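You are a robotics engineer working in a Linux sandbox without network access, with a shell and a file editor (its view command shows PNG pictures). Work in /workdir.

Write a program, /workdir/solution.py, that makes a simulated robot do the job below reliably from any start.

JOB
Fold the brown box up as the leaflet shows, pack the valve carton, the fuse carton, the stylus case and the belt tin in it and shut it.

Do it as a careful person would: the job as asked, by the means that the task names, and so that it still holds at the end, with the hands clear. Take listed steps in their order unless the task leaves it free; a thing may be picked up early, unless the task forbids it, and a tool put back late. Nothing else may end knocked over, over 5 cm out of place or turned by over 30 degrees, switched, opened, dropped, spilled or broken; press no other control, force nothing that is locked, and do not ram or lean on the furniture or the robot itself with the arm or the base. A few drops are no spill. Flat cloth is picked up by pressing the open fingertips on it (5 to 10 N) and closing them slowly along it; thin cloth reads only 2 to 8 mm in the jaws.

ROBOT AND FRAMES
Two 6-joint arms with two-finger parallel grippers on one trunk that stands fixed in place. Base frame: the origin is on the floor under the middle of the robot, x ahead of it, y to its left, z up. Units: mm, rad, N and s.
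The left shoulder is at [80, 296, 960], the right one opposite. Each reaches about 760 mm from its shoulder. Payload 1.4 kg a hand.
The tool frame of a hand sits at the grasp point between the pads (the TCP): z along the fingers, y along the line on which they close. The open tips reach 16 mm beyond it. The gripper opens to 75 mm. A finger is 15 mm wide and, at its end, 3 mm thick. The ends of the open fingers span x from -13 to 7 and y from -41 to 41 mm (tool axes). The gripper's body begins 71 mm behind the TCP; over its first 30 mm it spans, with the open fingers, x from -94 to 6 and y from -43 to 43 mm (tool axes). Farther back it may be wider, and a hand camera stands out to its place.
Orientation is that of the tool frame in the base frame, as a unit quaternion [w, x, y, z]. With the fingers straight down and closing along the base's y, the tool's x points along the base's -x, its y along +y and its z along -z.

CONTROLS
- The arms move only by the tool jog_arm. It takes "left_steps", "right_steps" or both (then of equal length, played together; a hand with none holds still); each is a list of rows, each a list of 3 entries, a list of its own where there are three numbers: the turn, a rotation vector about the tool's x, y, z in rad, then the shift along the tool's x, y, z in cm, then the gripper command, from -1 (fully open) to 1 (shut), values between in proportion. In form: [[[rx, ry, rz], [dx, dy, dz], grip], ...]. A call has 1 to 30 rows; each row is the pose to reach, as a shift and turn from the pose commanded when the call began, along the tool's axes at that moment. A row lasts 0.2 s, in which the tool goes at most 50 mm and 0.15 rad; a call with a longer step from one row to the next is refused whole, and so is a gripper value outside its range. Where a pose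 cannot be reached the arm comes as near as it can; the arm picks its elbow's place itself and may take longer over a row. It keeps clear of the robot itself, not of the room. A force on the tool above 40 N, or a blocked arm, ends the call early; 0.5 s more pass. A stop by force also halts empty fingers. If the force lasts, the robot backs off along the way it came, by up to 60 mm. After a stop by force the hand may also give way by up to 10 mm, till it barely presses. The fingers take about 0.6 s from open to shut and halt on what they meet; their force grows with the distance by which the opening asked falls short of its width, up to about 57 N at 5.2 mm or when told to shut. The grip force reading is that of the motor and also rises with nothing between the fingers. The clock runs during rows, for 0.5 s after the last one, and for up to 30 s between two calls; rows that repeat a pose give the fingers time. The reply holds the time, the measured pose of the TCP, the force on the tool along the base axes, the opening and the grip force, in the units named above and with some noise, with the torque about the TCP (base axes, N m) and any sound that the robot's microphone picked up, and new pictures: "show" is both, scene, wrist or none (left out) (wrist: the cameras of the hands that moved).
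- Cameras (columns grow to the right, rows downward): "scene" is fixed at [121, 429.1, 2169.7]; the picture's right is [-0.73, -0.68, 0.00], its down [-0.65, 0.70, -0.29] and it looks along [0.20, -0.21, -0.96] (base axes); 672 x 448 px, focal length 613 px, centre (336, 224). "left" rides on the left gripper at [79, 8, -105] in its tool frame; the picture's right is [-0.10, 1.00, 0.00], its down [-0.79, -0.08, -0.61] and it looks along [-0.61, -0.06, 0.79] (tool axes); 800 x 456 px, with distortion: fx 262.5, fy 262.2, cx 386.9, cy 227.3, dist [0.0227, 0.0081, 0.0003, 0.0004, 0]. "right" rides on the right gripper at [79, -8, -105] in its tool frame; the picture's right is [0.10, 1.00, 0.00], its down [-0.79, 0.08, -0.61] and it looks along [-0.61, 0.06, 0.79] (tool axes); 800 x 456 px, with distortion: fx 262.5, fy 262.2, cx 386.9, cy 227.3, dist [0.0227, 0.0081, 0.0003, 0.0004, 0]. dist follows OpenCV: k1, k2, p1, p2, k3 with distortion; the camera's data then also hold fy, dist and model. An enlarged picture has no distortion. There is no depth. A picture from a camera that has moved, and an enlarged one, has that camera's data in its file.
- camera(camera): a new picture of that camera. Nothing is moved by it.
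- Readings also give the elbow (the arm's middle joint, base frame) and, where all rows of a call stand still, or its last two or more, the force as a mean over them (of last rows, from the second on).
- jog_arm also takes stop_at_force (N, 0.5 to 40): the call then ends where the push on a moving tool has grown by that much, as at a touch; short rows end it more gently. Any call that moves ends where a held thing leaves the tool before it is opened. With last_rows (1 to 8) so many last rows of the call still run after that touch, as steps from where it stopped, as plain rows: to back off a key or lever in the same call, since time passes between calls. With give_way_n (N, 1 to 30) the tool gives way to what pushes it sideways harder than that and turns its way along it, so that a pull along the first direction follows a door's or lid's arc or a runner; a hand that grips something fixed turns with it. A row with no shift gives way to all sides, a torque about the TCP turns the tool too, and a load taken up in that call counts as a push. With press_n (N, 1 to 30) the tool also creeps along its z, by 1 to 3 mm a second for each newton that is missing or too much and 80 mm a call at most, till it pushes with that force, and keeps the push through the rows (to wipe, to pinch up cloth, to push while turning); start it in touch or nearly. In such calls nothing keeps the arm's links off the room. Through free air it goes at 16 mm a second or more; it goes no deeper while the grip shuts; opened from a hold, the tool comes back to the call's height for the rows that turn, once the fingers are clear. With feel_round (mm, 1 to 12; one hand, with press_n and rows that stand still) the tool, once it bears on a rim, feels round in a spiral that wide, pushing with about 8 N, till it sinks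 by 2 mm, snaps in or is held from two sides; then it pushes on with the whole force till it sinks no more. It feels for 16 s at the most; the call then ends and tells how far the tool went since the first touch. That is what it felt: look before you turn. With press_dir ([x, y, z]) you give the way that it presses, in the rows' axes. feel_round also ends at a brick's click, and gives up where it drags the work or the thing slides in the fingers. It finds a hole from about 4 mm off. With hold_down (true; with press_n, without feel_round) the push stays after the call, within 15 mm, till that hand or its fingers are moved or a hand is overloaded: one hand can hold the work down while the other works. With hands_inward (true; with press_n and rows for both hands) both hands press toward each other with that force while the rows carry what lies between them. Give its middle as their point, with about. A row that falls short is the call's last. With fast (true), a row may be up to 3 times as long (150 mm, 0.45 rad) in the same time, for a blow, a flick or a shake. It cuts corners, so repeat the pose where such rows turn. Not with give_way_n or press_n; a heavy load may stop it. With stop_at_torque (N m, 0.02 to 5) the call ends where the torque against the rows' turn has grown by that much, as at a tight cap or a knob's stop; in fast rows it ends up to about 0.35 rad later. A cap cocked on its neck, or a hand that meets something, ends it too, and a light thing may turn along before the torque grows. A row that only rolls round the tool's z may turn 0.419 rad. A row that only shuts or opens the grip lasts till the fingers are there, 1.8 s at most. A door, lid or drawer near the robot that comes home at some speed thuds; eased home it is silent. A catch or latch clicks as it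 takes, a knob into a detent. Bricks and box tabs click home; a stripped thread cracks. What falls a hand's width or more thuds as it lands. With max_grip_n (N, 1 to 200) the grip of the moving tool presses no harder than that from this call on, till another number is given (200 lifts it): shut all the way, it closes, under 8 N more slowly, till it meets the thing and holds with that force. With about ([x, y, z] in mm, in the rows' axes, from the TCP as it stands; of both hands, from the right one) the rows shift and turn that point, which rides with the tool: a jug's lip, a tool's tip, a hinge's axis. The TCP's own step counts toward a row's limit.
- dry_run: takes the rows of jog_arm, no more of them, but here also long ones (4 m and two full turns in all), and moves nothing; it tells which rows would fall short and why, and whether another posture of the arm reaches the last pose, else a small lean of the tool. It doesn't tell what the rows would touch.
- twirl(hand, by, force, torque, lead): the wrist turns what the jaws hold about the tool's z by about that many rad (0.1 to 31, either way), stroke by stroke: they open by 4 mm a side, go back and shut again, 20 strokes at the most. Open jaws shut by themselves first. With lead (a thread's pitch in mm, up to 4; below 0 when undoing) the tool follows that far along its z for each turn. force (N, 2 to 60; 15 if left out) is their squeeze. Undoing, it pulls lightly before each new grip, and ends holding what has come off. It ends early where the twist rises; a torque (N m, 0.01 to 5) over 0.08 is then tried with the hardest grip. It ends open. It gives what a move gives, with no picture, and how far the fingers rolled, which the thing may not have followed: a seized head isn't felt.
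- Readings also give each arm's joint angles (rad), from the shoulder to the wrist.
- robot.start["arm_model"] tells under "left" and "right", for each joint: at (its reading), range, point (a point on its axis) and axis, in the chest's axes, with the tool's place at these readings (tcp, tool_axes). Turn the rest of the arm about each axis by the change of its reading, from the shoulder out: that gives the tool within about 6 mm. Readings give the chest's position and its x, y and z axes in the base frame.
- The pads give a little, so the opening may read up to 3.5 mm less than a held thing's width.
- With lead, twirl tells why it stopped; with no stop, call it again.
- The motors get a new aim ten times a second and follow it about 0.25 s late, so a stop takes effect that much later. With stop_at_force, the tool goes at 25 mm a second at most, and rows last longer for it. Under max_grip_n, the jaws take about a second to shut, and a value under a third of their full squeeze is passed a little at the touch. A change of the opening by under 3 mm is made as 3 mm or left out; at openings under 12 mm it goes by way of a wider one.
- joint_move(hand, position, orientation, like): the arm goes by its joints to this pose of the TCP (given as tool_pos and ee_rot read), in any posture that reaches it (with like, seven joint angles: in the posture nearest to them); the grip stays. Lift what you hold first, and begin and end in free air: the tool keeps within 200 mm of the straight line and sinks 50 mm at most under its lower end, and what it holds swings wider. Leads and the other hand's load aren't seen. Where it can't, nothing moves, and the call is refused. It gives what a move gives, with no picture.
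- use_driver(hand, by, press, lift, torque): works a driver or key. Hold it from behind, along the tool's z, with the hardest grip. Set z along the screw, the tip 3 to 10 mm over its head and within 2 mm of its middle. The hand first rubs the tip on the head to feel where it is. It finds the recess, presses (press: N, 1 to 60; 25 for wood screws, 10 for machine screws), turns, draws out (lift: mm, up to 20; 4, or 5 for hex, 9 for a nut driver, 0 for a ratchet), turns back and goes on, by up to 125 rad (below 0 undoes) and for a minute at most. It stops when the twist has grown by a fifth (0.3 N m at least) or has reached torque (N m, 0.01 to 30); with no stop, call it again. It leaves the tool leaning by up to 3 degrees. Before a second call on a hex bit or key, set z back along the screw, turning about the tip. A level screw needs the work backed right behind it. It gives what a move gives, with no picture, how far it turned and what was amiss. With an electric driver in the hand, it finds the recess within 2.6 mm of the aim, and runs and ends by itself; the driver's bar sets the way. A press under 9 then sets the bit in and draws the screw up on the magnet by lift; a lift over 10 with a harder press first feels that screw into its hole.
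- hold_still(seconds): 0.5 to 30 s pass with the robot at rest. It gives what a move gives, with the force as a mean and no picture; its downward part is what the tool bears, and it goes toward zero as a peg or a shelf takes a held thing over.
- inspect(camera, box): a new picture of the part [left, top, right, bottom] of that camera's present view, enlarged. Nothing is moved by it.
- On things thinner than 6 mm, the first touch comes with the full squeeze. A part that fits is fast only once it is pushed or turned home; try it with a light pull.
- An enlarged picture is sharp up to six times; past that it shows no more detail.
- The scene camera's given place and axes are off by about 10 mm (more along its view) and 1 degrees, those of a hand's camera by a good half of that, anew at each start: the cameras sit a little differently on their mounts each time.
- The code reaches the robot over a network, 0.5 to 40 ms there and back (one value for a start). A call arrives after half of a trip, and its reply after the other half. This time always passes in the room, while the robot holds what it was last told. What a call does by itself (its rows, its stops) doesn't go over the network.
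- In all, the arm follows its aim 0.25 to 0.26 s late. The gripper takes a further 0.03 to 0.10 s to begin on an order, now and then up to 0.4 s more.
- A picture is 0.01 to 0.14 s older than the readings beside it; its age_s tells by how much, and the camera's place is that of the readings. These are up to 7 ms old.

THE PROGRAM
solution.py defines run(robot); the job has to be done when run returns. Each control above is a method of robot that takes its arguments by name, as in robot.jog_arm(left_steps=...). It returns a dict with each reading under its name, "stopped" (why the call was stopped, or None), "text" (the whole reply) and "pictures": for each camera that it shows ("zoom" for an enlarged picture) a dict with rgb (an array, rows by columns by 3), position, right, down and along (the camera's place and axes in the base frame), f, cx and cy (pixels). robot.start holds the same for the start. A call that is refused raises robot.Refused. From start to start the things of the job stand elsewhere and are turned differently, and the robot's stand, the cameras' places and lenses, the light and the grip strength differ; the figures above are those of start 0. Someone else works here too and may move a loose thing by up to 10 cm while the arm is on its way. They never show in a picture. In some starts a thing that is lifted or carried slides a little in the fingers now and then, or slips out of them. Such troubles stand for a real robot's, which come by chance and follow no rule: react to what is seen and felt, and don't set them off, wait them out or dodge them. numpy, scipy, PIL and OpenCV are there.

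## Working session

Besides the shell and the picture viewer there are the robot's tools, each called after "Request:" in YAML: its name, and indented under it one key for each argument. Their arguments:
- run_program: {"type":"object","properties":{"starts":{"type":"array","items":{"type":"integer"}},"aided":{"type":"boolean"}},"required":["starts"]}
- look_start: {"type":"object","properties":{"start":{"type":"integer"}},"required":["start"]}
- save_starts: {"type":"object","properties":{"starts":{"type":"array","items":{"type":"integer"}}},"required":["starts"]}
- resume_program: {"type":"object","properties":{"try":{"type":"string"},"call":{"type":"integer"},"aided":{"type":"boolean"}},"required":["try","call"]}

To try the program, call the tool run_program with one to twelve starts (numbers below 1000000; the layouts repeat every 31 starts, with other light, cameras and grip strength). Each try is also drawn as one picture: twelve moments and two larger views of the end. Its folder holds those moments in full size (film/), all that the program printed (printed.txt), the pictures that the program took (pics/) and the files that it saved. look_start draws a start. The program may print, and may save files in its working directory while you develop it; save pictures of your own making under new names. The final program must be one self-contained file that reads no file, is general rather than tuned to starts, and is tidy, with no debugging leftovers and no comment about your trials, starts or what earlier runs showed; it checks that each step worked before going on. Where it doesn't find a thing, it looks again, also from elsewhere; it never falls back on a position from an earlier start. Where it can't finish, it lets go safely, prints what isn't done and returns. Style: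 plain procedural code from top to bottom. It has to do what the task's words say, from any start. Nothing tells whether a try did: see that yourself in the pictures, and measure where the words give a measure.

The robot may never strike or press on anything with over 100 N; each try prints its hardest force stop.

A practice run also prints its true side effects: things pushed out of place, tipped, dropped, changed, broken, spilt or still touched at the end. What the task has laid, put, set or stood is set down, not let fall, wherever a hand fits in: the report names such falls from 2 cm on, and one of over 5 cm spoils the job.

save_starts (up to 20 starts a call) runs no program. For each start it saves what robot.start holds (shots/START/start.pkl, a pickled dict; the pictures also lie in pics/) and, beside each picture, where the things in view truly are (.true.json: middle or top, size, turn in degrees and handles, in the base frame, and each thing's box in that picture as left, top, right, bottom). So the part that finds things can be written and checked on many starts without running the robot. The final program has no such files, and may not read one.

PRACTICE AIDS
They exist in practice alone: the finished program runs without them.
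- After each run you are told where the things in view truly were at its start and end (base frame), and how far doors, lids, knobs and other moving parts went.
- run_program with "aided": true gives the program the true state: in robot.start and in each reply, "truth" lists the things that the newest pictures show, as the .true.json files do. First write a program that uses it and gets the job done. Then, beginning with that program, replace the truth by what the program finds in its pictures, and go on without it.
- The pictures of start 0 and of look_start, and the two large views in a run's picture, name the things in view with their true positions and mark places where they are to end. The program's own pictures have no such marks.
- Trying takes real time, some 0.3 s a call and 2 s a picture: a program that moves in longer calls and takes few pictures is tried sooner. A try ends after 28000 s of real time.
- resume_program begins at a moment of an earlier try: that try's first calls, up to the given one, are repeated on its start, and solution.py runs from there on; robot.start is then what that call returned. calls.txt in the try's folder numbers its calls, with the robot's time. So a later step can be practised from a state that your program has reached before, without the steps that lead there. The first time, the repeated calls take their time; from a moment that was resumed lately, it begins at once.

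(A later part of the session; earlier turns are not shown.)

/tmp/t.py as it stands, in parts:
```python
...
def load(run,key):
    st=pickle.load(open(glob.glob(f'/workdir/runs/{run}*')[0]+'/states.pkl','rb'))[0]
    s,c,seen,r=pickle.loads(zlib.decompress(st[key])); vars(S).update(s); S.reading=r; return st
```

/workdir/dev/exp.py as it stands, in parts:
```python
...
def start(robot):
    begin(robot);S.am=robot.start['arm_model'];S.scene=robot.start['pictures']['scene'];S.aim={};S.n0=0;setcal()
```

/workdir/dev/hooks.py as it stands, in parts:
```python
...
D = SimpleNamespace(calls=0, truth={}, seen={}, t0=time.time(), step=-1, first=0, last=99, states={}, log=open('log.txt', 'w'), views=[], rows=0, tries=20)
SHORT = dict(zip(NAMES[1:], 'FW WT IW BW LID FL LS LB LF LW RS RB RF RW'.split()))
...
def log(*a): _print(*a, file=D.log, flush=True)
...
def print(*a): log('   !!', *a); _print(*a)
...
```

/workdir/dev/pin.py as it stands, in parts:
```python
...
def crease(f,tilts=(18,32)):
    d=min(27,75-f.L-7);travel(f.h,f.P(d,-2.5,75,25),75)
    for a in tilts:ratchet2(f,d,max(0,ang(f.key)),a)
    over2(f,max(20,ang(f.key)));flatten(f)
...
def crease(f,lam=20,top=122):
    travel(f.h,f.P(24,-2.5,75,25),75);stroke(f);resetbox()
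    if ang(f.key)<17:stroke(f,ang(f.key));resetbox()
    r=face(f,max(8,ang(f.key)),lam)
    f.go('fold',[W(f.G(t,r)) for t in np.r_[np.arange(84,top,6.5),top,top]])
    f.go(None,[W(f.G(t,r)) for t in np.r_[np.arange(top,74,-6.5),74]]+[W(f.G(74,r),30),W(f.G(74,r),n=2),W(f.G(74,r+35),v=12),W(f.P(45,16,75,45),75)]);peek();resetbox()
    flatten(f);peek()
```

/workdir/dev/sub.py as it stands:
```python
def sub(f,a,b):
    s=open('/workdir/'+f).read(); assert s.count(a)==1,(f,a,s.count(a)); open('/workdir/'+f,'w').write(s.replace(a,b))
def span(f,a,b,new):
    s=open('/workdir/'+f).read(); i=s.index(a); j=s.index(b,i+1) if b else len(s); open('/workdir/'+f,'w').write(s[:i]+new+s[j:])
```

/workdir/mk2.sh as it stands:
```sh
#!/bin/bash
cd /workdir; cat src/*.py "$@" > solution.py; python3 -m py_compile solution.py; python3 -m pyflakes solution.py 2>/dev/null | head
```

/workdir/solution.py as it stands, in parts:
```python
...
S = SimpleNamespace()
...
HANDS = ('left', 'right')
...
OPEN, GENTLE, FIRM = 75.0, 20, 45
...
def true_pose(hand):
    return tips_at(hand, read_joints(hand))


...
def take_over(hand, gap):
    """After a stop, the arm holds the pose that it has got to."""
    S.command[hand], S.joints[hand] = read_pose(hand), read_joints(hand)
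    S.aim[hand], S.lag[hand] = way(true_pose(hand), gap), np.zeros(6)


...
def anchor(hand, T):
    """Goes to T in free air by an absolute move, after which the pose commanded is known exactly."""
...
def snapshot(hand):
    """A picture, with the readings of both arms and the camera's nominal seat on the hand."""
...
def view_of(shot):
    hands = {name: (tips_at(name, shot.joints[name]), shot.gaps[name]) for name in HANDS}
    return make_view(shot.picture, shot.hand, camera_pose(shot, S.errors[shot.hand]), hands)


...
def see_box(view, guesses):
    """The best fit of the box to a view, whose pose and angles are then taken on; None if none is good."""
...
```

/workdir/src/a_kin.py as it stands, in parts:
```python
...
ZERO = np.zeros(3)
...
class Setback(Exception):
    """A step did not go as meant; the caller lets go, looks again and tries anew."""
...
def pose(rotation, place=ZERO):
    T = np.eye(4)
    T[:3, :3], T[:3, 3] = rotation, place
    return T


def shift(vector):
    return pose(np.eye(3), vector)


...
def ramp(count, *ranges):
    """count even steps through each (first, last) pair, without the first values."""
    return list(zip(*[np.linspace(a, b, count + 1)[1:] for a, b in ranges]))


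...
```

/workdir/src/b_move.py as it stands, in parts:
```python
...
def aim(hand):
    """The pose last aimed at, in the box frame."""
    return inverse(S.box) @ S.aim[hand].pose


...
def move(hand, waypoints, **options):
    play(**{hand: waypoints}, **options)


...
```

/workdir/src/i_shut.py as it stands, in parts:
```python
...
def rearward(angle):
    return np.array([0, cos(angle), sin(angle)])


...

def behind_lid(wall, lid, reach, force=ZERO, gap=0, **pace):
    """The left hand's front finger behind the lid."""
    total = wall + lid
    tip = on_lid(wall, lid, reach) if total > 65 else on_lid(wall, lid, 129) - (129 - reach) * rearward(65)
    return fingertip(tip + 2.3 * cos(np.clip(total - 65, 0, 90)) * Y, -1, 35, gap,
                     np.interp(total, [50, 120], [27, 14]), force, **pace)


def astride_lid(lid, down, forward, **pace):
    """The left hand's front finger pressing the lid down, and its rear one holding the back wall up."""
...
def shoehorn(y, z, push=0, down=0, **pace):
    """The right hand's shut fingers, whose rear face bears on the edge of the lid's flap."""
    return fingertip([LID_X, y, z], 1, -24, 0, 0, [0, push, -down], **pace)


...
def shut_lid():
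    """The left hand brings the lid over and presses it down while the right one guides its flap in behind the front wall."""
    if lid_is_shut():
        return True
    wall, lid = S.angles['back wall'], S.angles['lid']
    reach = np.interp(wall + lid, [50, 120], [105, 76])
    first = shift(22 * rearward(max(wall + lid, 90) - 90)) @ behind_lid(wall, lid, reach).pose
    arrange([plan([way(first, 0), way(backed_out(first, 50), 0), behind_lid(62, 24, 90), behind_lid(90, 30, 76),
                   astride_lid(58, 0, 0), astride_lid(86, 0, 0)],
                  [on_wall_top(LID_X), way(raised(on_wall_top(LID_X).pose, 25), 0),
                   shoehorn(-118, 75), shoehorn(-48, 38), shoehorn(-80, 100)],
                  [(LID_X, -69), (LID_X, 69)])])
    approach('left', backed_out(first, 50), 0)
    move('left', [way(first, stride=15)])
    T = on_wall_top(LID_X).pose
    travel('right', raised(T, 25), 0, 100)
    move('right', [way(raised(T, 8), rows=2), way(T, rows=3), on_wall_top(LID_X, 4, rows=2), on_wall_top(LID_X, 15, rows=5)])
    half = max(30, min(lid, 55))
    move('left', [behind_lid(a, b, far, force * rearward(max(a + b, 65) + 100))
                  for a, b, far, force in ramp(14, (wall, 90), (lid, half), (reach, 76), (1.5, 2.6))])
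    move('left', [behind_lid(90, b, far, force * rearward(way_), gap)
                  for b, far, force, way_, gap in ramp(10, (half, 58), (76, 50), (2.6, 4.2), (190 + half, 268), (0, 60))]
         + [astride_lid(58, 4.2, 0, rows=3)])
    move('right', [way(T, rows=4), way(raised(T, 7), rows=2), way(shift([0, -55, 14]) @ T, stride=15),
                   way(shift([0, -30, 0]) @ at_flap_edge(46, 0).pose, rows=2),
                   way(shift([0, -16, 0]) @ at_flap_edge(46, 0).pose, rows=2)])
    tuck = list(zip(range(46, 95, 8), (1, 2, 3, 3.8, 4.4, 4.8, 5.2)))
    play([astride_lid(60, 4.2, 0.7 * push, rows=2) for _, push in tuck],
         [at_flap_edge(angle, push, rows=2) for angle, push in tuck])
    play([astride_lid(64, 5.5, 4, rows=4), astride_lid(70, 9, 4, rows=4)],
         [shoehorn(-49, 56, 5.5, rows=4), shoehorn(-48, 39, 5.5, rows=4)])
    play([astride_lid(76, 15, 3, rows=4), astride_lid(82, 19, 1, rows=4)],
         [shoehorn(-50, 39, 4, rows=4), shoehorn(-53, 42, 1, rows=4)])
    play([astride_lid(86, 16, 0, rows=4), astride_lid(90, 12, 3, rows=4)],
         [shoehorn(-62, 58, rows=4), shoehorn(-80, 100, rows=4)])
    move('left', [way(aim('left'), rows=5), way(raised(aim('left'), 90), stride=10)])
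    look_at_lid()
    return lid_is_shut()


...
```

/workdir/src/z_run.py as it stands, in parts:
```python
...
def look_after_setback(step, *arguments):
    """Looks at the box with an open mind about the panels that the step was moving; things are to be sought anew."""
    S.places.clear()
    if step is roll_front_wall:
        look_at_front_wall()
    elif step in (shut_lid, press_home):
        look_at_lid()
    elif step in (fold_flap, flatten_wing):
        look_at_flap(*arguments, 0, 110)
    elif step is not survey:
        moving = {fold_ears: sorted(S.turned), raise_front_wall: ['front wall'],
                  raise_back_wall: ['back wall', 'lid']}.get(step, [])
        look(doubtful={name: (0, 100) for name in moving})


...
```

View /tmp/m.png

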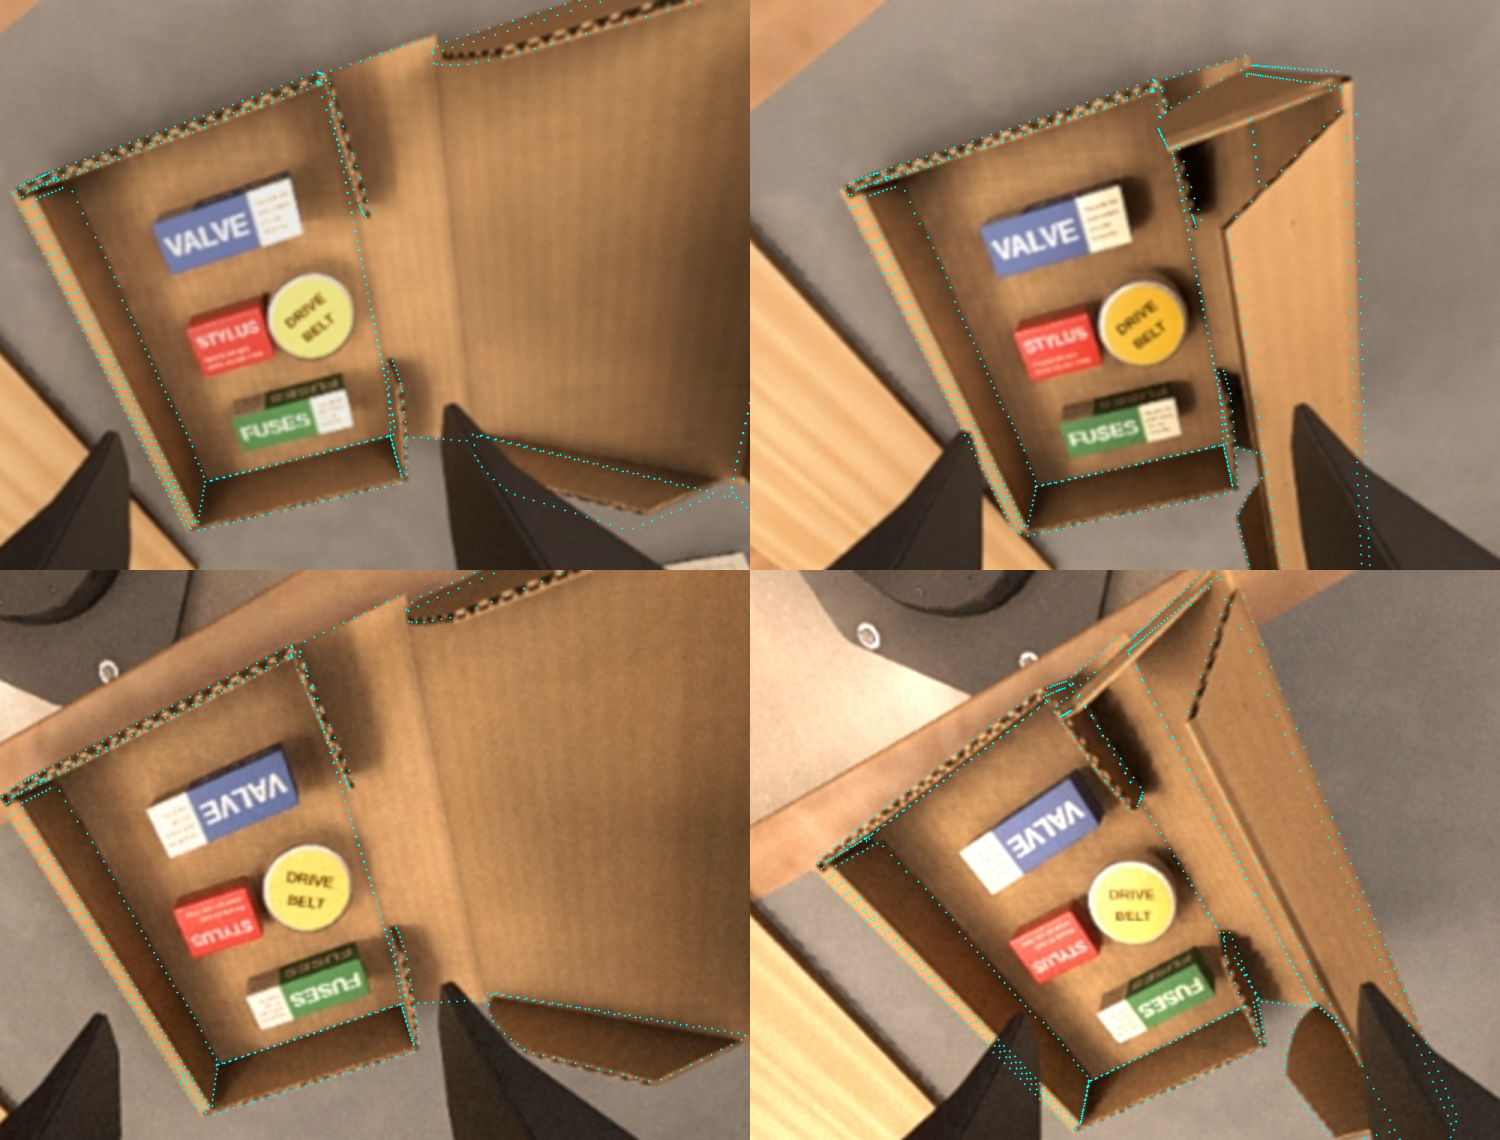

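```bash
cd /workdir && for r in 115_start732366 115_start838753 121_start137797 118_start838753; do echo $r; awk '/^== 15/{p=1} /^== 16/{p=0} p' runs/$r/log.txt | grep "shut_lid\|LOOK\|PLAN\|!!" | sed -E 's/ (valve|fuse|stylus|belt)\[[^]]*\]//g; s/shut_lid<attempt//; s/shut_lid //; s/-0([] ])/0\1/g' | cut -c1-150 | head -${N:-34}; done; python3 - <<'E'
import glob,re
for d in sorted(glob.glob('/workdir/runs/1[0-2]*/log.txt')):
    t=open(d).read()
    if '== 15' not in t or 'LID' not in t.split('== 15')[1]: continue
    print(d.split('/')[3][4:16], [re.findall(r' %s(\d+)(?![/\d])'%k,t.split('== 15')[0])[-1:] for k in ('LS','RS')], re.findall(r' [LR]S\d+',t.split('== 15')[1]), end='; ') if re.findall(r' [LR]S\d+',t.split('== 15')[1]) else 0
E
```

```text
115_start732366
   PLAN [385 86 -3] margin 26 worth 0 
#550 travel<L d[0 0 0] F[0 0 1] g0.0/41
#551 L d[-1 0 0] F[-1 1 1] g0.0/41
#552 travel<R d[-4 -1 1] F[1 -1 2] g0.0/40
#553 R d[-7 -2 -10] F[-1 -2 12] g0.0/40
#554 L d[1 -1 -1] F[-5 4 1] g0.0/41 LID32 BW81
#555 L d[-1 4 -4] F[0 0 2] g60.2/1 BW90 LID44 RB90
#556 R d[0 1 0] F[-4 -2 0] g0.0/40 LB90
#557 R d[4 10 7] F[0 -5 2] g0.0/40 L d[0 2 0] F[0 3 0] g60.0/0 brown[344 69 741 -13 0] LID34 FL88
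#558 R d[5 6 15] F[0 -6 5] g0.0/40 L d[0 3 6] F[-2 7 11] g57.0/0 brown[343 66 741 -13 0] LID32 RW96 FL114
#559 R d[4 2 8] F[-2 -3 3] g0.0/40 L d[5 23 -9] F[0 6 17] g57.0/0 RW93 FL108
#560 R d[-1 0 1] F[-1 0 -1] g0.0/40 L d[3 9 -2] F[-2 6 12] g53.8/0 brown[339 54 741 -13 0] LID24 FL63
#561 L d[3 4 1] F[3 1 -1] g53.9/0 brown[333 44 744 -11 2] BW71
   LOOK [332 42 -11] err [-2 -3 0] WT80/88 IW99/91 FL58/63 BW41/46 LID27/20
   LOOK [350 72 -10] err [0 -4 0] WT80/88 IW99/91 FL58/63 BW43/46 LID24/20
   PLAN [350 72 -10] margin 26 worth 0 
#573 travel<L d[0 1 -1] F[0 1 1] g0.0/42
#574 L d[0 0 -2] F[-1 0 1] g0.0/41
#575 travel<R d[-2 -1 -1] F[1 1 0] g0.0/38
#576 R d[-2 0 -2] F[0 -2 14] g0.0/38
#577 L d[1 -3 0] F[-2 2 2] g0.0/41 LID33 BW88
#578 L d[-3 2 -5] F[-2 0 6] g60.2/1 BW90 LID62 LB90 RB90
#579 R d[-1 -1 1] F[-1 -1 0] g0.0/38
#580 R d[2 11 5] F[-3 -6 1] g0.0/38 L d[-4 0 -3] F[-1 0 2] g60.0/0 FL104
#581 R d[2 4 1] F[1 -4 0] g0.0/38 L d[-4 1 -4] F[1 4 6] g57.0/0 FL115 BW88 LID75
#582 R d[2 3 -4] F[1 2 -1] g0.0/38 L d[-5 5 -3] F[0 3 17] g54.6/2 brown[348 72 741 -11 0] FL111 BW87 LID86
#583 R d[-2 -2 -1] F[2 1 -2] g0.0/38 L d[-7 -6 -3] F[1 3 10] g54.2/0 brown[343 62 741 -12 0] BW90 LID92 FL88
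#584 L d[1 -2 2] F[1 0 -2] g54.2/0 BW87
   LOOK [342 59 -12] err [-1 -5 0] WT80/88 IW99/91 BW84/87
115_start838753
   PLAN [393 49 -9] margin 26 worth 0 
#530 travel<L d[-2 0 -1] F[0 0 1] g0.0/36
#531 L d[-2 0 -1] F[-1 -1 0] g0.0/36
#532 travel<R d[-1 0 -2] F[0 0 2] g0.0/41
#533 R d[-2 -3 -11] F[0 -2 15] g0.0/41
#534 L d[-3 -3 -3] F[-1 3 2] g0.0/36 LID35 RB89
#535 L d[-5 3 -6] F[0 1 4] g60.1/0 BW90 LID43
#536 R d[-1 0 -1] F[-3 -2 0] g0.0/41
#537 R d[-2 10 5] F[-1 -4 1] g0.0/40 L d[-6 0 -2] F[0 4 3] g59.8/0 brown[337 19 741 1 0] FL87 LID35
#538 R d[-3 9 5] F[0 -3 0] g0.0/41 L d[-4 -1 4] F[1 7 9] g56.8/0 brown[339 14 741 2 0] FL124
#539 R d[2 -15 -12] F[2 -3 -4] g0.0/40 L d[-3 -2 7] F[-1 4 22] g54.7/2 FL111 LID50
#540 R d[4 -10 -4] F[1 -1 -2] g0.0/41 L d[-2 -6 10] F[0 5 13] g54.3/0 FL-34 LID63
#541 L d[1 1 1] F[0 1 -2] g54.2/0 brown[331 -21 741 -8 0] FL-3 LID37 RB87 BW58
   LOOK [336 -18 -7] err [5 2 1] LB82/87 RB84/87 IW99/95 WT80/84 RW100/97 FL101/-2 LID36/32
   PLAN [336 -18 -7] margin 11 worth 0 
#547 travel<L d[-1 0 -2] F[0 -1 1] g0.0/39
#548 L d[-2 -1 -3] F[0 1 1] g0.0/39
#549 travel<R d[-5 -2 0] F[0 0 3] g0.0/39
#550 R d[-5 -1 -5] F[-1 -1 14] g0.0/38
#551 L d[-3 -4 -1] F[-1 1 2] g0.0/39 LID51 BW82
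#552 L d[-3 -12 19] F[-1 1 12] g58.9/0 FL-6 LID82 BW86 LB89
#553 R d[2 0 0] F[0 -1 0] g0.0/38 LID85 RB89
#554 R d[3 18 8] F[-3 -1 1] g0.0/38 L d[-4 -15 17] F[-3 1 7] g59.1/0 LID91
#555 R d[2 21 12] F[0 0 2] g0.0/38 L d[-4 -18 17] F[0 1 12] g59.0/0 LID88 BW90 LB91
#556 R d[4 13 8] F[1 2 1] g0.0/38 L d[-4 -15 11] F[-3 0 26] g54.9/0
#557 R d[0 3 2] F[-1 0 -1] g0.0/39 L d[-4 -18 16] F[-4 2 20] g55.4/0 LB90
#558 L d[0 -2 2] F[3 -2 -1] g55.9/0 brown[333 -21 741 -9 0] FL0 LID76 BW85
   LOOK [337 -18 -8] err [5 1 0] LB82/86 IW99/95 WT80/84 RW100/97 FL87/-0
   PLAN [337 -18 -8] margin 11 worth 0 
#562 travel<L d[-1 0 -2] F[0 -1 0] g0.0/39
#563 L d[-2 0 -2] F[0 0 1] g0.0/39
#564 travel<R d[-3 0 -1] F[0 0 1] g0.0/40
#565 R d[-4 -1 -5] F[-2 -2 16] g0.0/40
#566 L d[0 30 17] F[-8 20 21] g0.0/38 brown[335 -24 741 -10 0] LID60 BW66 LB100
121_start137797
   PLAN [356 184 -2] margin 22 worth 0 
   APPROACH left match 0.88 support 49 doubt 3.3 shift [-18 -8 2] 1.8
   LOOK [360 179 -2] err [3 -2 0] IW99/95 WT80/84 FL59/55
#438 L d[0 -2 -1] F[0 1 2] g0.0/36
#439 travel<R d[-2 -1 -2] F[1 0 1] g0.0/38
#440 R d[-2 1 -2] F[0 -4 15] g0.0/39 WT86 IW93
#441 L d[-3 -4 -1] F[-3 2 0] g0.0/36 LID38 BW86
#442 L d[-3 -2 13] F[-5 3 13] g59.0/0 LID46 BW91 LB90
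#443 R d[1 0 0] F[-6 -5 1] g0.0/38 brown[357 178 741 -2 0] LID52 RB90
#444 R d[1 7 3] F[-1 -4 0] g0.0/38 L d[0 -3 1] F[1 3 2] g59.7/0 FL91 LID60
#445 R d[1 4 0] F[1 -3 0] g0.0/39 L d[0 -3 1] F[2 4 9] g57.0/2 FL113 LID67
#446 R d[2 4 -5] F[2 4 -1] g0.0/38 L d[-2 4 -1] F[0 3 19] g57.0/1 FL111 BW86 LID84
#447 R d[-1 -3 -3] F[0 1 -1] g0.0/39 L d[-6 -5 -3] F[0 2 7] g54.0/0 brown[352 169 741 -2 0] BW89 LID94 FL86
#448 L d[1 -2 2] F[-1 0 -2] g54.0/0
   LOOK [360 169 -2] err [8 -2 0] IW99/93 WT80/86 LW83/96 RW90/96
118_start838753
   PLAN [407 37 -9] margin 26 worth 0 
   APPROACH left match 0.32 support 27 doubt 3.4 shift [-29 10 -1] 2.9
   LOOK [458 78 -13] err [5 5 0] IW99/92 WT80/89 FL58/54
   !! While trying to shut the lid: the box has been moved
   LOOK [458 79 -13] err [5 5 0] IW99/92 WT80/89 FL75/54
   PLAN [458 79 -13] margin 26 worth 0 
   APPROACH left match 0.68 support 77 doubt 1.3 shift [-4 1 -3] 0.2
#547 L d[-2 2 -2] F[0 0 2] g0.0/36
#548 travel<R d[-6 -2 -4] F[1 0 2] g0.0/40
#549 R d[-5 0 -4] F[-1 -5 16] g0.0/40
#550 L d[-1 -2 1] F[-3 0 1] g0.0/36 LID37 BW85
#551 L d[-4 2 -5] F[-3 -2 5] g59.8/2 BW90 LID60 LB90
#552 R d[0 2 0] F[-3 -2 -1] g0.0/41 RB90
#553 R d[0 7 1] F[-6 -8 0] g0.0/40 L d[-5 -1 -5] F[1 3 3] g59.5/0 FL95 LID63
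#554 R d[0 3 -3] F[-4 -7 0] g0.0/41 L d[-6 0 -5] F[4 4 5] g56.7/0 FL114 LID72
#555 R d[1 3 -7] F[4 4 0] g0.0/40 L d[-7 6 -5] F[-2 3 17] g56.9/2 FL111 BW87 LID86
#556 R d[-3 -1 -4] F[-1 0 0] g0.0/41 L d[-10 -6 -4] F[-1 3 9] g54.0/0 brown[445 63 741 -15 0] BW90 LID92 FL88
#557 L d[-1 -1 2] F[0 1 -2] g54.0/0 FL85 LID95 BW88
   LOOK [450 69 -15] err [5 4 0] IW99/92 WT80/89 LW90/95 RW90/96 FL88/85
start76 [['89'], ['88']] [' RS90']; start62 [[], []] [' LS92', ' LS90']; start593691 [[], ['92']] [' RS89']; start838753 [['89'], ['89']] [' LS91', ' RS91']; 
```

```bash
cd /workdir && cat > dev/mkfail.py <<'E'
"""solution.py for resuming the unaided run 120 before the lid, with calibration from run 121"""
import sys,pickle,zlib,base64,glob,os
items=[]
for s,call in (('178610',499),('137797',494)):
    blob=pickle.load(open(f'/workdir/runs/121_start{s}/states.pkl','rb'))[0][15]
    t=[float(l.split()[1]) for l in open(f'/workdir/runs/120_start{s}/calls.txt') if l.split()[0]==str(call)][0]
    items.append((t,call,base64.b64encode(blob)))
open('/workdir/dev/resume.py','w').write(f'''
def begin(robot):
    t, call, blob = min({items!r}, key=lambda i: abs(i[0] - robot.start['time']))
    st, _, D.seen, _ = pickle.loads(zlib.decompress(base64.b64decode(blob)))
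    vars(S).update(st); S.robot, S.reading, D.calls, D.first, D.last, D.tries = robot, robot.start, call, 15, 16, 4
    for hand in HANDS: take_over(hand, OPEN); anchor(hand, true_pose(hand))
    see_box(view_of(snapshot('left')), [({{}}, {{}})])
''')
os.system('/workdir/mk2.sh dev/hooks.py '+' '.join(sys.argv[1:])+' dev/resume.py')
E
cat > dev/x_fine.py <<'E'
# dev: all angles after each call of shut_lid, whose long calls are split
_ask2 = ask
def ask(control, **k):
    r = _ask2(control, **k)
    if control == 'jog_arm' and any(f.name == 'shut_lid' for f in traceback.extract_stack()[-7:]):
        log('      A', ' '.join(f"{SHORT[t['name'][10:]]}{t['now']:.1f}" for t in sorted(r.get('truth', []), key=lambda t: t['name']) if t['name'][10:] in SHORT))
    return r
_shut = shut_lid
def shut_lid():
    D.passes = getattr(D, 'passes', 0) + 1
    if D.passes > 3: raise RuntimeError('dev: enough tries')
    return _shut()
_approach = approach
def approach(hand, *a):
    _approach(hand, *a); _ask2('camera', camera='scene')
E
python3 dev/mkfail.py dev/x_fine.py
```

```text
(no output)
```

Request:
resume_program:
  try: "120_start178610"
  call: 499
  aided: true

```text
start 178610: the program ran to its end; ended at 1388 s after 57 calls; force stops 0; side effects: none; picture: runs/122_start178610/film.png
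truly, at the start (base frame, mm): brown box middle [379.0, 262.0, 741.0], turned 21.0 degrees; valve carton middle [489.0, -73.0, 762.0], turned 98.0 degrees; brown box inside top [379.0, 264.0, 743.0], turned 21.0 degrees; fuse carton middle [418.0, -51.0, 762.0], turned 83.0 degrees; stylus case middle [350.0, -88.0, 760.0], turned 104.0 degrees; belt tin middle [274.0, -61.0, 759.0], turned 92.0 degrees; order board middle [374.0, -67.0, 745.0], turned 92.0 degrees; brown box left side middle [267.0, 219.0, 741.0], turned to 0.0 degrees (shut 90.0, open 0.0); brown box left front ear middle [301.0, 130.0, 741.0], turned to -0.0 degrees (shut 90.0, open 0.0); brown box front wall middle [413.0, 175.0, 741.0], turned to -0.0 degrees (shut 90.0, open 0.0); brown box left back ear middle [234.0, 305.0, 741.0], turned to 0.0 degrees (shut 90.0, open 0.0); brown box back wall middle [346.0, 349.0, 741.0], turned to -0.0 degrees (shut 90.0, open 0.0); brown box wall top middle [423.0, 150.0, 741.0], turned to -0.0 degrees (shut 90.0, open 0.0); brown box inner wall middle [433.0, 125.0, 741.0], turned to -0.0 degrees (shut 90.0, open 0.0); brown box right side middle [492.0, 306.0, 741.0], turned to 0.0 degrees (shut 90.0, open 0.0); putty tin middle [470.0, -275.0, 757.0], turned -100.0 degrees
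truly, at the end (base frame, mm): brown box middle [381.0, 120.0, 741.0], turned -11.0 degrees; valve carton middle [327.0, 133.0, 755.0], turned 78.0 degrees; brown box inside top [381.0, 122.0, 743.0], turned -11.0 degrees; fuse carton middle [436.0, 109.0, 755.0], turned 79.0 degrees; stylus case middle [379.0, 110.0, 753.0], turned 79.0 degrees; belt tin middle [389.0, 158.0, 752.0], turned 100.0 degrees; brown box lid flap middle [394.0, 184.0, 923.0], turned to -4.8 degrees (shut 90.0, open 0.0); brown box left lid wing middle [305.0, 202.0, 840.0], turned to 94.8 degrees (shut 90.0, open 0.0); brown box lid middle [398.0, 202.0, 841.0], turned to 52.6 degrees (shut 90.0, open 0.0); brown box right lid wing middle [482.0, 167.0, 840.0], turned to 98.1 degrees (shut 90.0, open 0.0); brown box left back ear middle [327.0, 199.0, 765.0], turned to 88.3 degrees (shut 90.0, open 0.0); brown box left side middle [287.0, 139.0, 766.0], turned to 91.6 degrees (shut 90.0, open 0.0); brown box wall top middle [368.0, 55.0, 790.0], turned to 87.3 degrees (shut 90.0, open 0.0); brown box back wall middle [398.0, 203.0, 760.0], turned to 51.3 degrees (shut 90.0, open 0.0); brown box inner wall middle [368.0, 59.0, 766.0], turned to 91.8 degrees (shut 90.0, open 0.0); brown box right back ear middle [462.0, 172.0, 765.0], turned to 88.3 degrees (shut 90.0, open 0.0)
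truly, parts that move: brown box left side turns from 90 (shut) to 0 (open) degrees: 0 at the start, 0 to 135.9 on the way, 91.6 at the end; brown box left front ear turns from 90 (shut) to 0 (open) degrees: -0 at the start, -1.7 to 138.9 on the way, 89.6 at the end; brown box front wall turns from 90 (shut) to 0 (open) degrees: -0 at the start, -5.9 to 91.2 on the way, 89.4 at the end; brown box left back ear turns from 90 (shut) to 0 (open) degrees: 0 at the start, -1.7 to 139.8 on the way, 88.3 at the end; brown box back wall turns from 90 (shut) to 0 (open) degrees: -0 at the start, -0.7 to 90.5 on the way, 51.3 at the end; brown box wall top turns from 90 (shut) to 0 (open) degrees: -0 at the start, -0.1 to 97.8 on the way, 87.3 at the end; brown box inner wall turns from 90 (shut) to 0 (open) degrees: -0 at the start, -0 to 104 on the way, 91.8 at the end; brown box right side turns from 90 (shut) to 0 (open) degrees: 0 at the start, 0 to 137 on the way, 89.1 at the end
enough tries
 real 1287s cpu 55s
```

```bash
cd /workdir; cat > dev/sl.sh <<'E'
#!/bin/bash
grep "shut_lid\|LOOK\|PLAN\|!!\|   A \|   X " $(ls -d /workdir/runs/$1*|head -1)/log.txt | sed -E 's/ (valve|fuse|stylus|belt)\[[^]]*\]//g; s/shut_lid<[a-z_]*//; s/shut_lid //; s/-0([] ])/0\1/g; s/ (FW|IW|LF|RF)[-0-9.]*//g; s/ (BW|LID|FL|LB|RB|LS|RS|LW|RW|WT)-?[0-9]+( |$)/ /g;s/ (BW|LID|FL|LB|RB|LS|RS|LW|RW|WT)-?[0-9]+( |$)/ /g' | awk '/^#/{printf "\n%s",$0;next} /^      A/{$1="";printf " |%s",$0;next} {printf "\n%s",$0}' | sed 's/  */ /g' | cut -c1-210
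E
chmod +x dev/sl.sh; dev/sl.sh 122
```

```text
 PLAN [379 147 -10] margin 26 worth 0 
 LOOK [379 148 -10] err [0 -3 1]/91 WT80/87
#508 approach<shut_lid
#509 L d[-1 -1 -1] F[0 1 1] g0.0/38 | BW30.7 LB83.3 LW94.6 LS89.0 LID13.9 FL54.3 RB83.3 RW98.0 RS89.1 WT86.6
#510 travel<R d[-3 -1 -2] F[1 -1 1] g0.0/36 | LW94.6 LS89.0 LID13.9 FL54.3 RW98.0 WT86.6
#511 R d[-3 0 -5] F[0 -4 15] g0.0/36 | LW94.6 LS89.1 LID13.9 FL54.3 RS89.1 WT86.6
#512 L d[-3 -4 -1] F[1 2 2] g0.0/38 | BW90.5 LW94.6 LID32.5 FL54.3 RW98.0 WT86.6
#513 L d[-2 -2 15] F[-3 2 12] g59.8/0 | BW90.5 LB90.0 LW94.6 LID45.5 FL54.1 WT86.7
#514 R d[0 0 0] F[-1 -3 1] g0.0/36 | BW90.5 LB90.0 LW94.5 LID45.4 FL54.1 RB90.0 WT86.7
#515 R d[1 13 7] F[-1 -3 0] g0.0/36 L d[-2 -5 16] F[-2 5 12] g59.8/0 | BW90.5 LB90.1 LW94.5 LID46.9 FL63.5 WT86.7
#516 R d[1 -1 2] F[2 -5 0] g0.0/36 L d[-1 -4 15] F[1 9 16] g57.0/0 | BW90.5 LB90.1 LW94.5 LID54.0 FL90.1 WT86.7
#517 R d[2 2 -1] F[3 2 0] g0.0/36 L d[-4 -4 12] F[-2 3 27] g56.8/0 | BW90.3 LB89.8 LW94.5 LID65.7 FL102.1 WT86.7
#518 R d[-2 -2 -3] F[0 2 0] g0.0/36 L d[0 -12 14] F[-3 1 20] g53.0/0 brown[377 137 741 -13 0] | BW88.3 LB89.4 LW94.4 LID75.1 FL56.4 RB89.4 WT86.7
#519 L d[1 -1 1] F[0 -1 -2] g53.6/0 | BW87.0 LB89.3 LW94.4 LID63.0 FL56.5 WT86.7
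 LOOK [377 135 -12] err [0 -4 0] LB83/86 RB84/88/91 WT80/87 FL53/56 LID43/40 BW46/49
 PLAN [377 135 -12] margin 23 worth 0 
#525 approach<shut_lid
#526 L d[-1 -1 -1] F[0 0 0] g0.0/37 | BW49.4 LB86.1 LW94.4 LS89.0 LID39.6 FL56.1 RB86.1 RW97.8 RS89.1 WT86.7
#527 travel<R d[-2 -1 -2] F[2 1 0] g0.0/34 | BW49.4 LW94.4 LID39.6 FL56.1 RW97.8 WT86.7
#528 R d[-3 -1 -5] F[-2 -4 16] g0.0/34 | LW94.4 LS89.1 LID39.6 FL56.1 RW97.8 WT86.7
#529 L d[-3 -3 -2] F[1 1 2] g0.0/37 | BW80.3 LB88.8 LW94.3 LID60.0 FL56.1 WT86.7
#530 L d[-3 -14 22] F[-5 -4 12] g59.0/0 | BW85.2 LB89.2 LW93.9 LID74.9 FL55.5 WT86.7
#531 R d[0 0 0] F[-4 -5 1] g0.0/34 | BW85.7 LB89.2 LW93.7 LID77.5 FL49.7 RB89.2 WT86.8
#532 R d[1 21 12] F[-3 -4 0] g0.0/34 L d[-3 -18 19] F[3 1 8] g59.3/0 | BW88.6 LB89.5 LW93.5 LID85.4 FL45.5 WT86.8
#533 R d[0 25 19] F[1 1 0] g0.0/34 L d[-4 -22 17] F[0 1 14] g57.3/0 | BW90.5 LB89.9 LW93.5 LID85.2 FL37.7 WT86.8
#534 R d[2 18 13] F[-1 0 1] g0.0/34 L d[-5 -19 14] F[-1 -2 27] g56.8/0 | BW89.3 LB89.5 LW93.5 LID87.7 FL22.9 WT86.8
#535 R d[-3 -2 -2] F[0 1 0] g0.0/34 L d[-4 -21 16] F[-2 1 21] g52.9/0 | BW87.7 LB89.4 LW93.5 LS89.1 LID89.3 FL21.4 WT86.7
#536 L d[0 -2 1] F[-2 0 -3] g53.7/0 brown[379 140 741 -12 0] | BW71.5 LW93.5 LID57.8 FL40.5 RW96.7 WT86.7
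 LOOK [379 138 -12] err [0 -3 0] LB82/86 RB84/89/91 WT80/87 FL49/40
 PLAN [379 138 -12] margin 23 worth 0 
#542 approach<shut_lid
#543 L d[-1 0 -1] F[-1 0 1] g0.0/37 | BW51.4 LB86.3 LW93.5 LS89.1 LID52.8 FL40.8 RB86.4 RW96.7 RS89.1 WT86.7
#544 travel<R d[-1 -2 -1] F[1 0 1] g0.0/34 | BW51.4 LW93.5 LID52.8 FL40.8 RW96.7 WT86.7
#545 R d[-2 -1 -5] F[0 -1 13] g0.0/34 | BW51.3 LW93.5 LID52.8 FL40.8 RW96.7 WT86.7
#546 L d[-4 32 15] F[-6 17 20] g0.0/38 LB98 | BW64.8 LB98.1 LW92.6 LID60.7 FL40.8 WT86.7
#547 L d[1 4 28] F[-4 9 15] g58.1/2 brown[382 133 741 -15 0] LB117 | BW70.4 LB116.6 LW89.6 LID58.4 FL40.8 WT87.4
#548 R d[0 0 0] F[-4 -5 1] g0.0/34 brown[383 127 741 -15 0] | BW73.3 LB120.7 LW88.8 LID57.5 FL40.8 WT87.4
#549 R d[1 13 8] F[-1 -5 1] g0.0/34 L d[4 -10 19] F[0 3 9] g58.1/2 brown[381 115 741 -13 0] | BW74.7 LB120.5 LW88.4 LID56.9 FL50.4 WT87.4
#550 R d[0 1 3] F[1 -6 0] g0.0/34 L d[4 -8 25] F[-3 10 18] g58.1/2 | BW75.5 LB120.4 LW88.9 LID56.9 FL83.0 WT87.4
#551 R d[0 -8 -5] F[0 -4 -2] g0.0/34 L d[0 -9 26] F[-2 7 29] g56.1/4 LB115 | BW78.1 LB114.8 LW97.4 LID58.8 FL74.9 WT87.3
#552 R d[-3 -9 -7] F[1 1 0] g0.0/34 L d[4 -23 17] F[0 0 20] g54.6/0 brown[381 117 741 -13 0] LB89 | BW85.2 LB89.4 LW95.1 LID74.9 FL-26.5 RB89.4 WT87.3
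#553 L d[0 -1 1] F[-1 0 -2] g55.3/0 brown[381 120 741 -12 0] | BW63.9 LW94.8 LID58.3 FL-5.7 RW98.1 WT87.3
 LOOK [381 117 -11] err [0 -5 0] LB83/89 RB84/89/91 WT80/87 FL37/-6 LID48/53 BW47/51
 !! enough tries
 !! real 1287s cpu 55s
```

```bash
cd /workdir && cat > /tmp/ed.py <<'E'
exec(open('dev/sub.py').read())
f='src/i_shut.py'
sub(f, "def behind_lid(wall, lid, reach, force=ZERO, gap=0, **pace):", "def behind_lid(wall, lid, reach, force=ZERO, gap=0, lean=35, **pace):")
sub(f, "* Y, -1, 35, gap,", "* Y, -1, lean, gap,")
sub(f, """    move('left', [behind_lid(90, b, far, force * rearward(way_), gap)
                  for b, far, force, way_, gap in ramp(10, (half, 58), (76, 50), (2.6, 4.2), (190 + half, 268), (0, 60))]
         + [astride_lid(58, 4.2, 0, rows=3)])
""", """    # The rear finger keeps high until it is well behind the lid's crease.
    spreading = ramp(12, (half, 56), (76, 50), (2.6, 4.2), (190 + half, 260), (0, 72), (35, 22))
    move('left', [behind_lid(90, b, far, force * rearward(way_), gap, lean) for b, far, force, way_, gap, lean in spreading]
         + [behind_lid(90, 58, 50, 4.2 * rearward(262), 72, 38, rows=4), astride_lid(58, 4.2, 0, rows=5)])
    check_lid_came_down()
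""")
sub(f, """         [shoehorn(-49, 56, 5.5, rows=4), shoehorn(-48, 39, 5.5, rows=4)])
""", """         [shoehorn(-49, 56, 5.5, rows=4), shoehorn(-48, 39, 5.5, rows=4)])
    check_lid_came_down()
""")
sub(f, """def shut_lid():""", """def check_lid_came_down():
    if true_pose('left')[2, 3] > S.aim['left'].pose[2, 3] + 9:
        raise Setback('the lid did not come down')


def shut_lid():""")
sub(f, "behind_lid(62, 24, 90), behind_lid(90, 30, 76),\n                   astride_lid(58, 0, 0)", "behind_lid(62, 24, 90), behind_lid(90, 30, 76),\n                   behind_lid(90, 56, 50, ZERO, 72, 22), astride_lid(58, 0, 0)")
E
python3 /tmp/ed.py; cat > dev/x_off.py <<'E'
# dev: the box is believed to lie OFF further back in the first pass
_approach2 = approach
def approach(hand, *a):
    _approach2(hand, *a)
    if D.passes == 1 and D.step == 15: S.box = S.box @ shift(OFF)
E
echo "OFF = [0, 0, 0]" > /tmp/off.py; python3 dev/mkfail.py dev/x_fine.py dev/x_off.py /tmp/off.py; python3 - <<'E'
import glob,re
# height of the left hand over its aim at the two checks, in earlier good passes
a=[];b=[]
for d in sorted(glob.glob('/workdir/runs/1[0-2]*/log.txt')):
    t=open(d).read()
    if '== 15' not in t: continue
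    L=[l for l in t.split('== 15')[1].split('== 16')[0].split('\n') if 'shut_lid' in l and l.startswith('#') and 'travel' not in l and 'snapshot' not in l]
    if len(L) in (10,) :
        z=[re.findall(r'L d\[\S+ \S+ (\S+)\]',l) for l in L]; a.append(int(z[3][0])); b.append(int(z[6][0]))
print(sorted(a),sorted(b))
E
```

```text
[-6, -6, -6, -6, -5, -5, -5, -5, -5, -5, -5, -5, -5, -5, -5, -5, -4, -4, -4, -4, -4, -4, -4, -4, -4, -4, -4, -4, -4, -4, -4, -4, -4, -4, -4, -4, -4, -4, -4, -3, -3, -3, -3, -3, -3, -3, -3, -3, -2, -2, 10, 13] [-6, -5, -5, -5, -4, -4, -4, -4, -3, -3, -3, -3, -3, -3, -2, -2, -2, -2, -2, -2, -2, -2, -2, -2, -2, -2, -2, -2, -1, -1, -1, -1, -1, -1, -1, -1, -1, -1, -1, -1, 0, 0, 0, 0, 1, 1, 1, 1, 1, 1, 2, 10]
```

Request:
resume_program:
  try: "120_start178610"
  call: 499
  aided: true

```text
start 178610: the program ran to its end; ended at 1311 s after 29 calls; force stops 0; side effects: none; picture: runs/123_start178610/film.png
truly, at the start (base frame, mm): brown box middle [379.0, 262.0, 741.0], turned 21.0 degrees; valve carton middle [489.0, -73.0, 762.0], turned 98.0 degrees; brown box inside top [379.0, 264.0, 743.0], turned 21.0 degrees; fuse carton middle [418.0, -51.0, 762.0], turned 83.0 degrees; stylus case middle [350.0, -88.0, 760.0], turned 104.0 degrees; belt tin middle [274.0, -61.0, 759.0], turned 92.0 degrees; order board middle [374.0, -67.0, 745.0], turned 92.0 degrees; brown box left side middle [267.0, 219.0, 741.0], turned to 0.0 degrees (shut 90.0, open 0.0); brown box left front ear middle [301.0, 130.0, 741.0], turned to -0.0 degrees (shut 90.0, open 0.0); brown box front wall middle [413.0, 175.0, 741.0], turned to -0.0 degrees (shut 90.0, open 0.0); brown box left back ear middle [234.0, 305.0, 741.0],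 turned to 0.0 degrees (shut 90.0, open 0.0); brown box back wall middle [346.0, 349.0, 741.0], turned to -0.0 degrees (shut 90.0, open 0.0); brown box wall top middle [423.0, 150.0, 741.0], turned to -0.0 degrees (shut 90.0, open 0.0); brown box inner wall middle [433.0, 125.0, 741.0], turned to -0.0 degrees (shut 90.0, open 0.0); brown box right side middle [492.0, 306.0, 741.0], turned to 0.0 degrees (shut 90.0, open 0.0); putty tin middle [470.0, -275.0, 757.0], turned -100.0 degrees
truly, at the end (base frame, mm): brown box middle [372.0, 137.0, 741.0], turned -12.0 degrees; brown box inside top [373.0, 139.0, 743.0], turned -12.0 degrees; brown box back wall middle [387.0, 206.0, 766.0], turned to 87.6 degrees (shut 90.0, open 0.0); brown box left lid wing middle [285.0, 161.0, 769.0], turned to 94.2 degrees (shut 90.0, open 0.0); brown box left side middle [278.0, 158.0, 766.0], turned to 89.7 degrees (shut 90.0, open 0.0); putty tin middle [470.0, -275.0, 757.0], turned -100.0 degrees; brown box lid middle [374.0, 144.0, 787.0], turned to 95.0 degrees (shut 90.0, open 0.0); brown box left front ear middle [293.0, 87.0, 766.0], turned to 89.6 degrees (shut 90.0, open 0.0); brown box wall top middle [358.0, 73.0, 790.0], turned to 87.1 degrees (shut 90.0, open 0.0); record brush middle [565.0, -275.0, 759.0], turned -8.0 degrees; brown box lid flap middle [360.0, 81.0, 764.0], turned to 84.6 degrees (shut 90.0, open 0.0); wooden case middle [575.0, -440.0, 755.0], turned -90.0 degrees; brown box inner wall middle [359.0, 77.0, 766.0], turned to 92.1 degrees (shut 90.0, open 0.0); brown box front wall middle [358.0, 70.0, 766.0], turned to 89.4 degrees (shut 90.0, open 0.0); brown box right side middle [467.0, 117.0, 766.0], turned to 89.7 degrees (shut 90.0, open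 0.0); order board middle [374.0, -67.0, 745.0], turned 92.0 degrees
truly, parts that move: brown box left side turns from 90 (shut) to 0 (open) degrees: 0 at the start, 0 to 89.7 on the way, 89.7 at the end; brown box left front ear turns from 90 (shut) to 0 (open) degrees: -0 at the start, -0 to 90.1 on the way, 89.6 at the end; brown box front wall turns from 90 (shut) to 0 (open) degrees: -0 at the start, -0 to 90.5 on the way, 89.4 at the end; brown box left back ear turns from 90 (shut) to 0 (open) degrees: 0 at the start, 0 to 92.5 on the way, 89.4 at the end; brown box back wall turns from 90 (shut) to 0 (open) degrees: -0 at the start, -0 to 90.5 on the way, 87.6 at the end; brown box wall top turns from 90 (shut) to 0 (open) degrees: -0 at the start, -0 to 87.1 on the way, 87.1 at the end; brown box inner wall turns from 90 (shut) to 0 (open) degrees: -0 at the start, -0 to 92.5 on the way, 92.1 at the end; brown box right side turns from 90 (shut) to 0 (open) degrees: 0 at the start, 0 to 89.7 on the way, 89.7 at the end
15:17 16:8 real 93s cpu 7s
```

```bash
cd /workdir; dev/sl.sh 123
```

```text
 PLAN [379 147 -10] margin 26 worth 0 
#506 L d[-1 -1 -1] F[-4 -5 0] g0.0/38 | BW30.7 LB83.3 LW94.6 LS89.0 LID13.9 FL54.3 RB83.3 RW98.0 RS89.1 WT86.6
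#507 travel<R d[-1 -1 -2] F[0 0 0] g0.0/36 | BW30.7 LW94.6 LS89.0 LID13.9 FL54.3 RW98.0 RS89.1 WT86.6
#508 R d[-2 -1 -5] F[0 -3 14] g0.0/36 | LW94.6 LS89.1 LID13.9 FL54.3 RW98.0 RS89.1 WT86.6
#509 L d[-3 -4 -2] F[-7 -2 2] g0.0/39 | BW90.5 LB90.0 LW94.6 LS89.1 LID33.1 FL54.3 RW98.0 WT86.6
#510 L d[-6 2 -5] F[-2 -2 2] g59.3/1 | BW90.2 LB89.7 LW94.5 LS89.1 LID63.7 FL54.1 RB89.7 WT86.9
#511 R d[0 -1 0] F[-1 -2 0] g0.0/36 | BW90.2 LB89.7 LW94.5 LS89.1 LID63.7 FL54.1 RB89.7 WT86.9
#512 R d[2 8 7] F[0 -4 1] g0.0/35 L d[-6 -1 -5] F[0 4 0] g59.2/0 | BW90.3 LB89.8 LW94.5 LS89.1 LID67.2 FL97.8 RB89.8 WT86.9
#513 R d[1 2 0] F[-2 -7 0] g0.0/36 L d[-6 0 -8] F[1 4 4] g59.2/0 | BW90.2 LB89.8 LW94.5 LS89.1 LID78.7 FL112.4 RB89.8 WT86.9
#514 R d[3 4 -3] F[1 0 0] g0.0/35 L d[-7 6 -4] F[-3 6 19] g56.4/2 | BW86.8 LB89.3 LW94.5 LS89.1 LID87.3 FL110.3 RB89.3 WT86.9
#515 R d[-1 -3 -2] F[1 1 -1] g0.0/36 L d[-8 -7 -3] F[3 3 8] g53.7/0 brown[372 137 741 -12 0] FL87 | BW89.8 LB92.5 LW94.2 LS89.7 LID93.2 FL86.9 RB92.5 WT87.0
#516 L d[0 -2 2] F[-2 0 -2] g53.7/0 LB89 | BW87.5 LB89.4 LW94.2 LS89.7 LID94.9 FL84.7 RB89.4 WT87.0
 LOOK [373 135 -12] err [0 -4 0]/91 WT80/87 RW90/98 FL88/85
 PLAN [373 135 -12] margin 23 worth 0 
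 !! 15:17 16:8 real 93s cpu 7s
```

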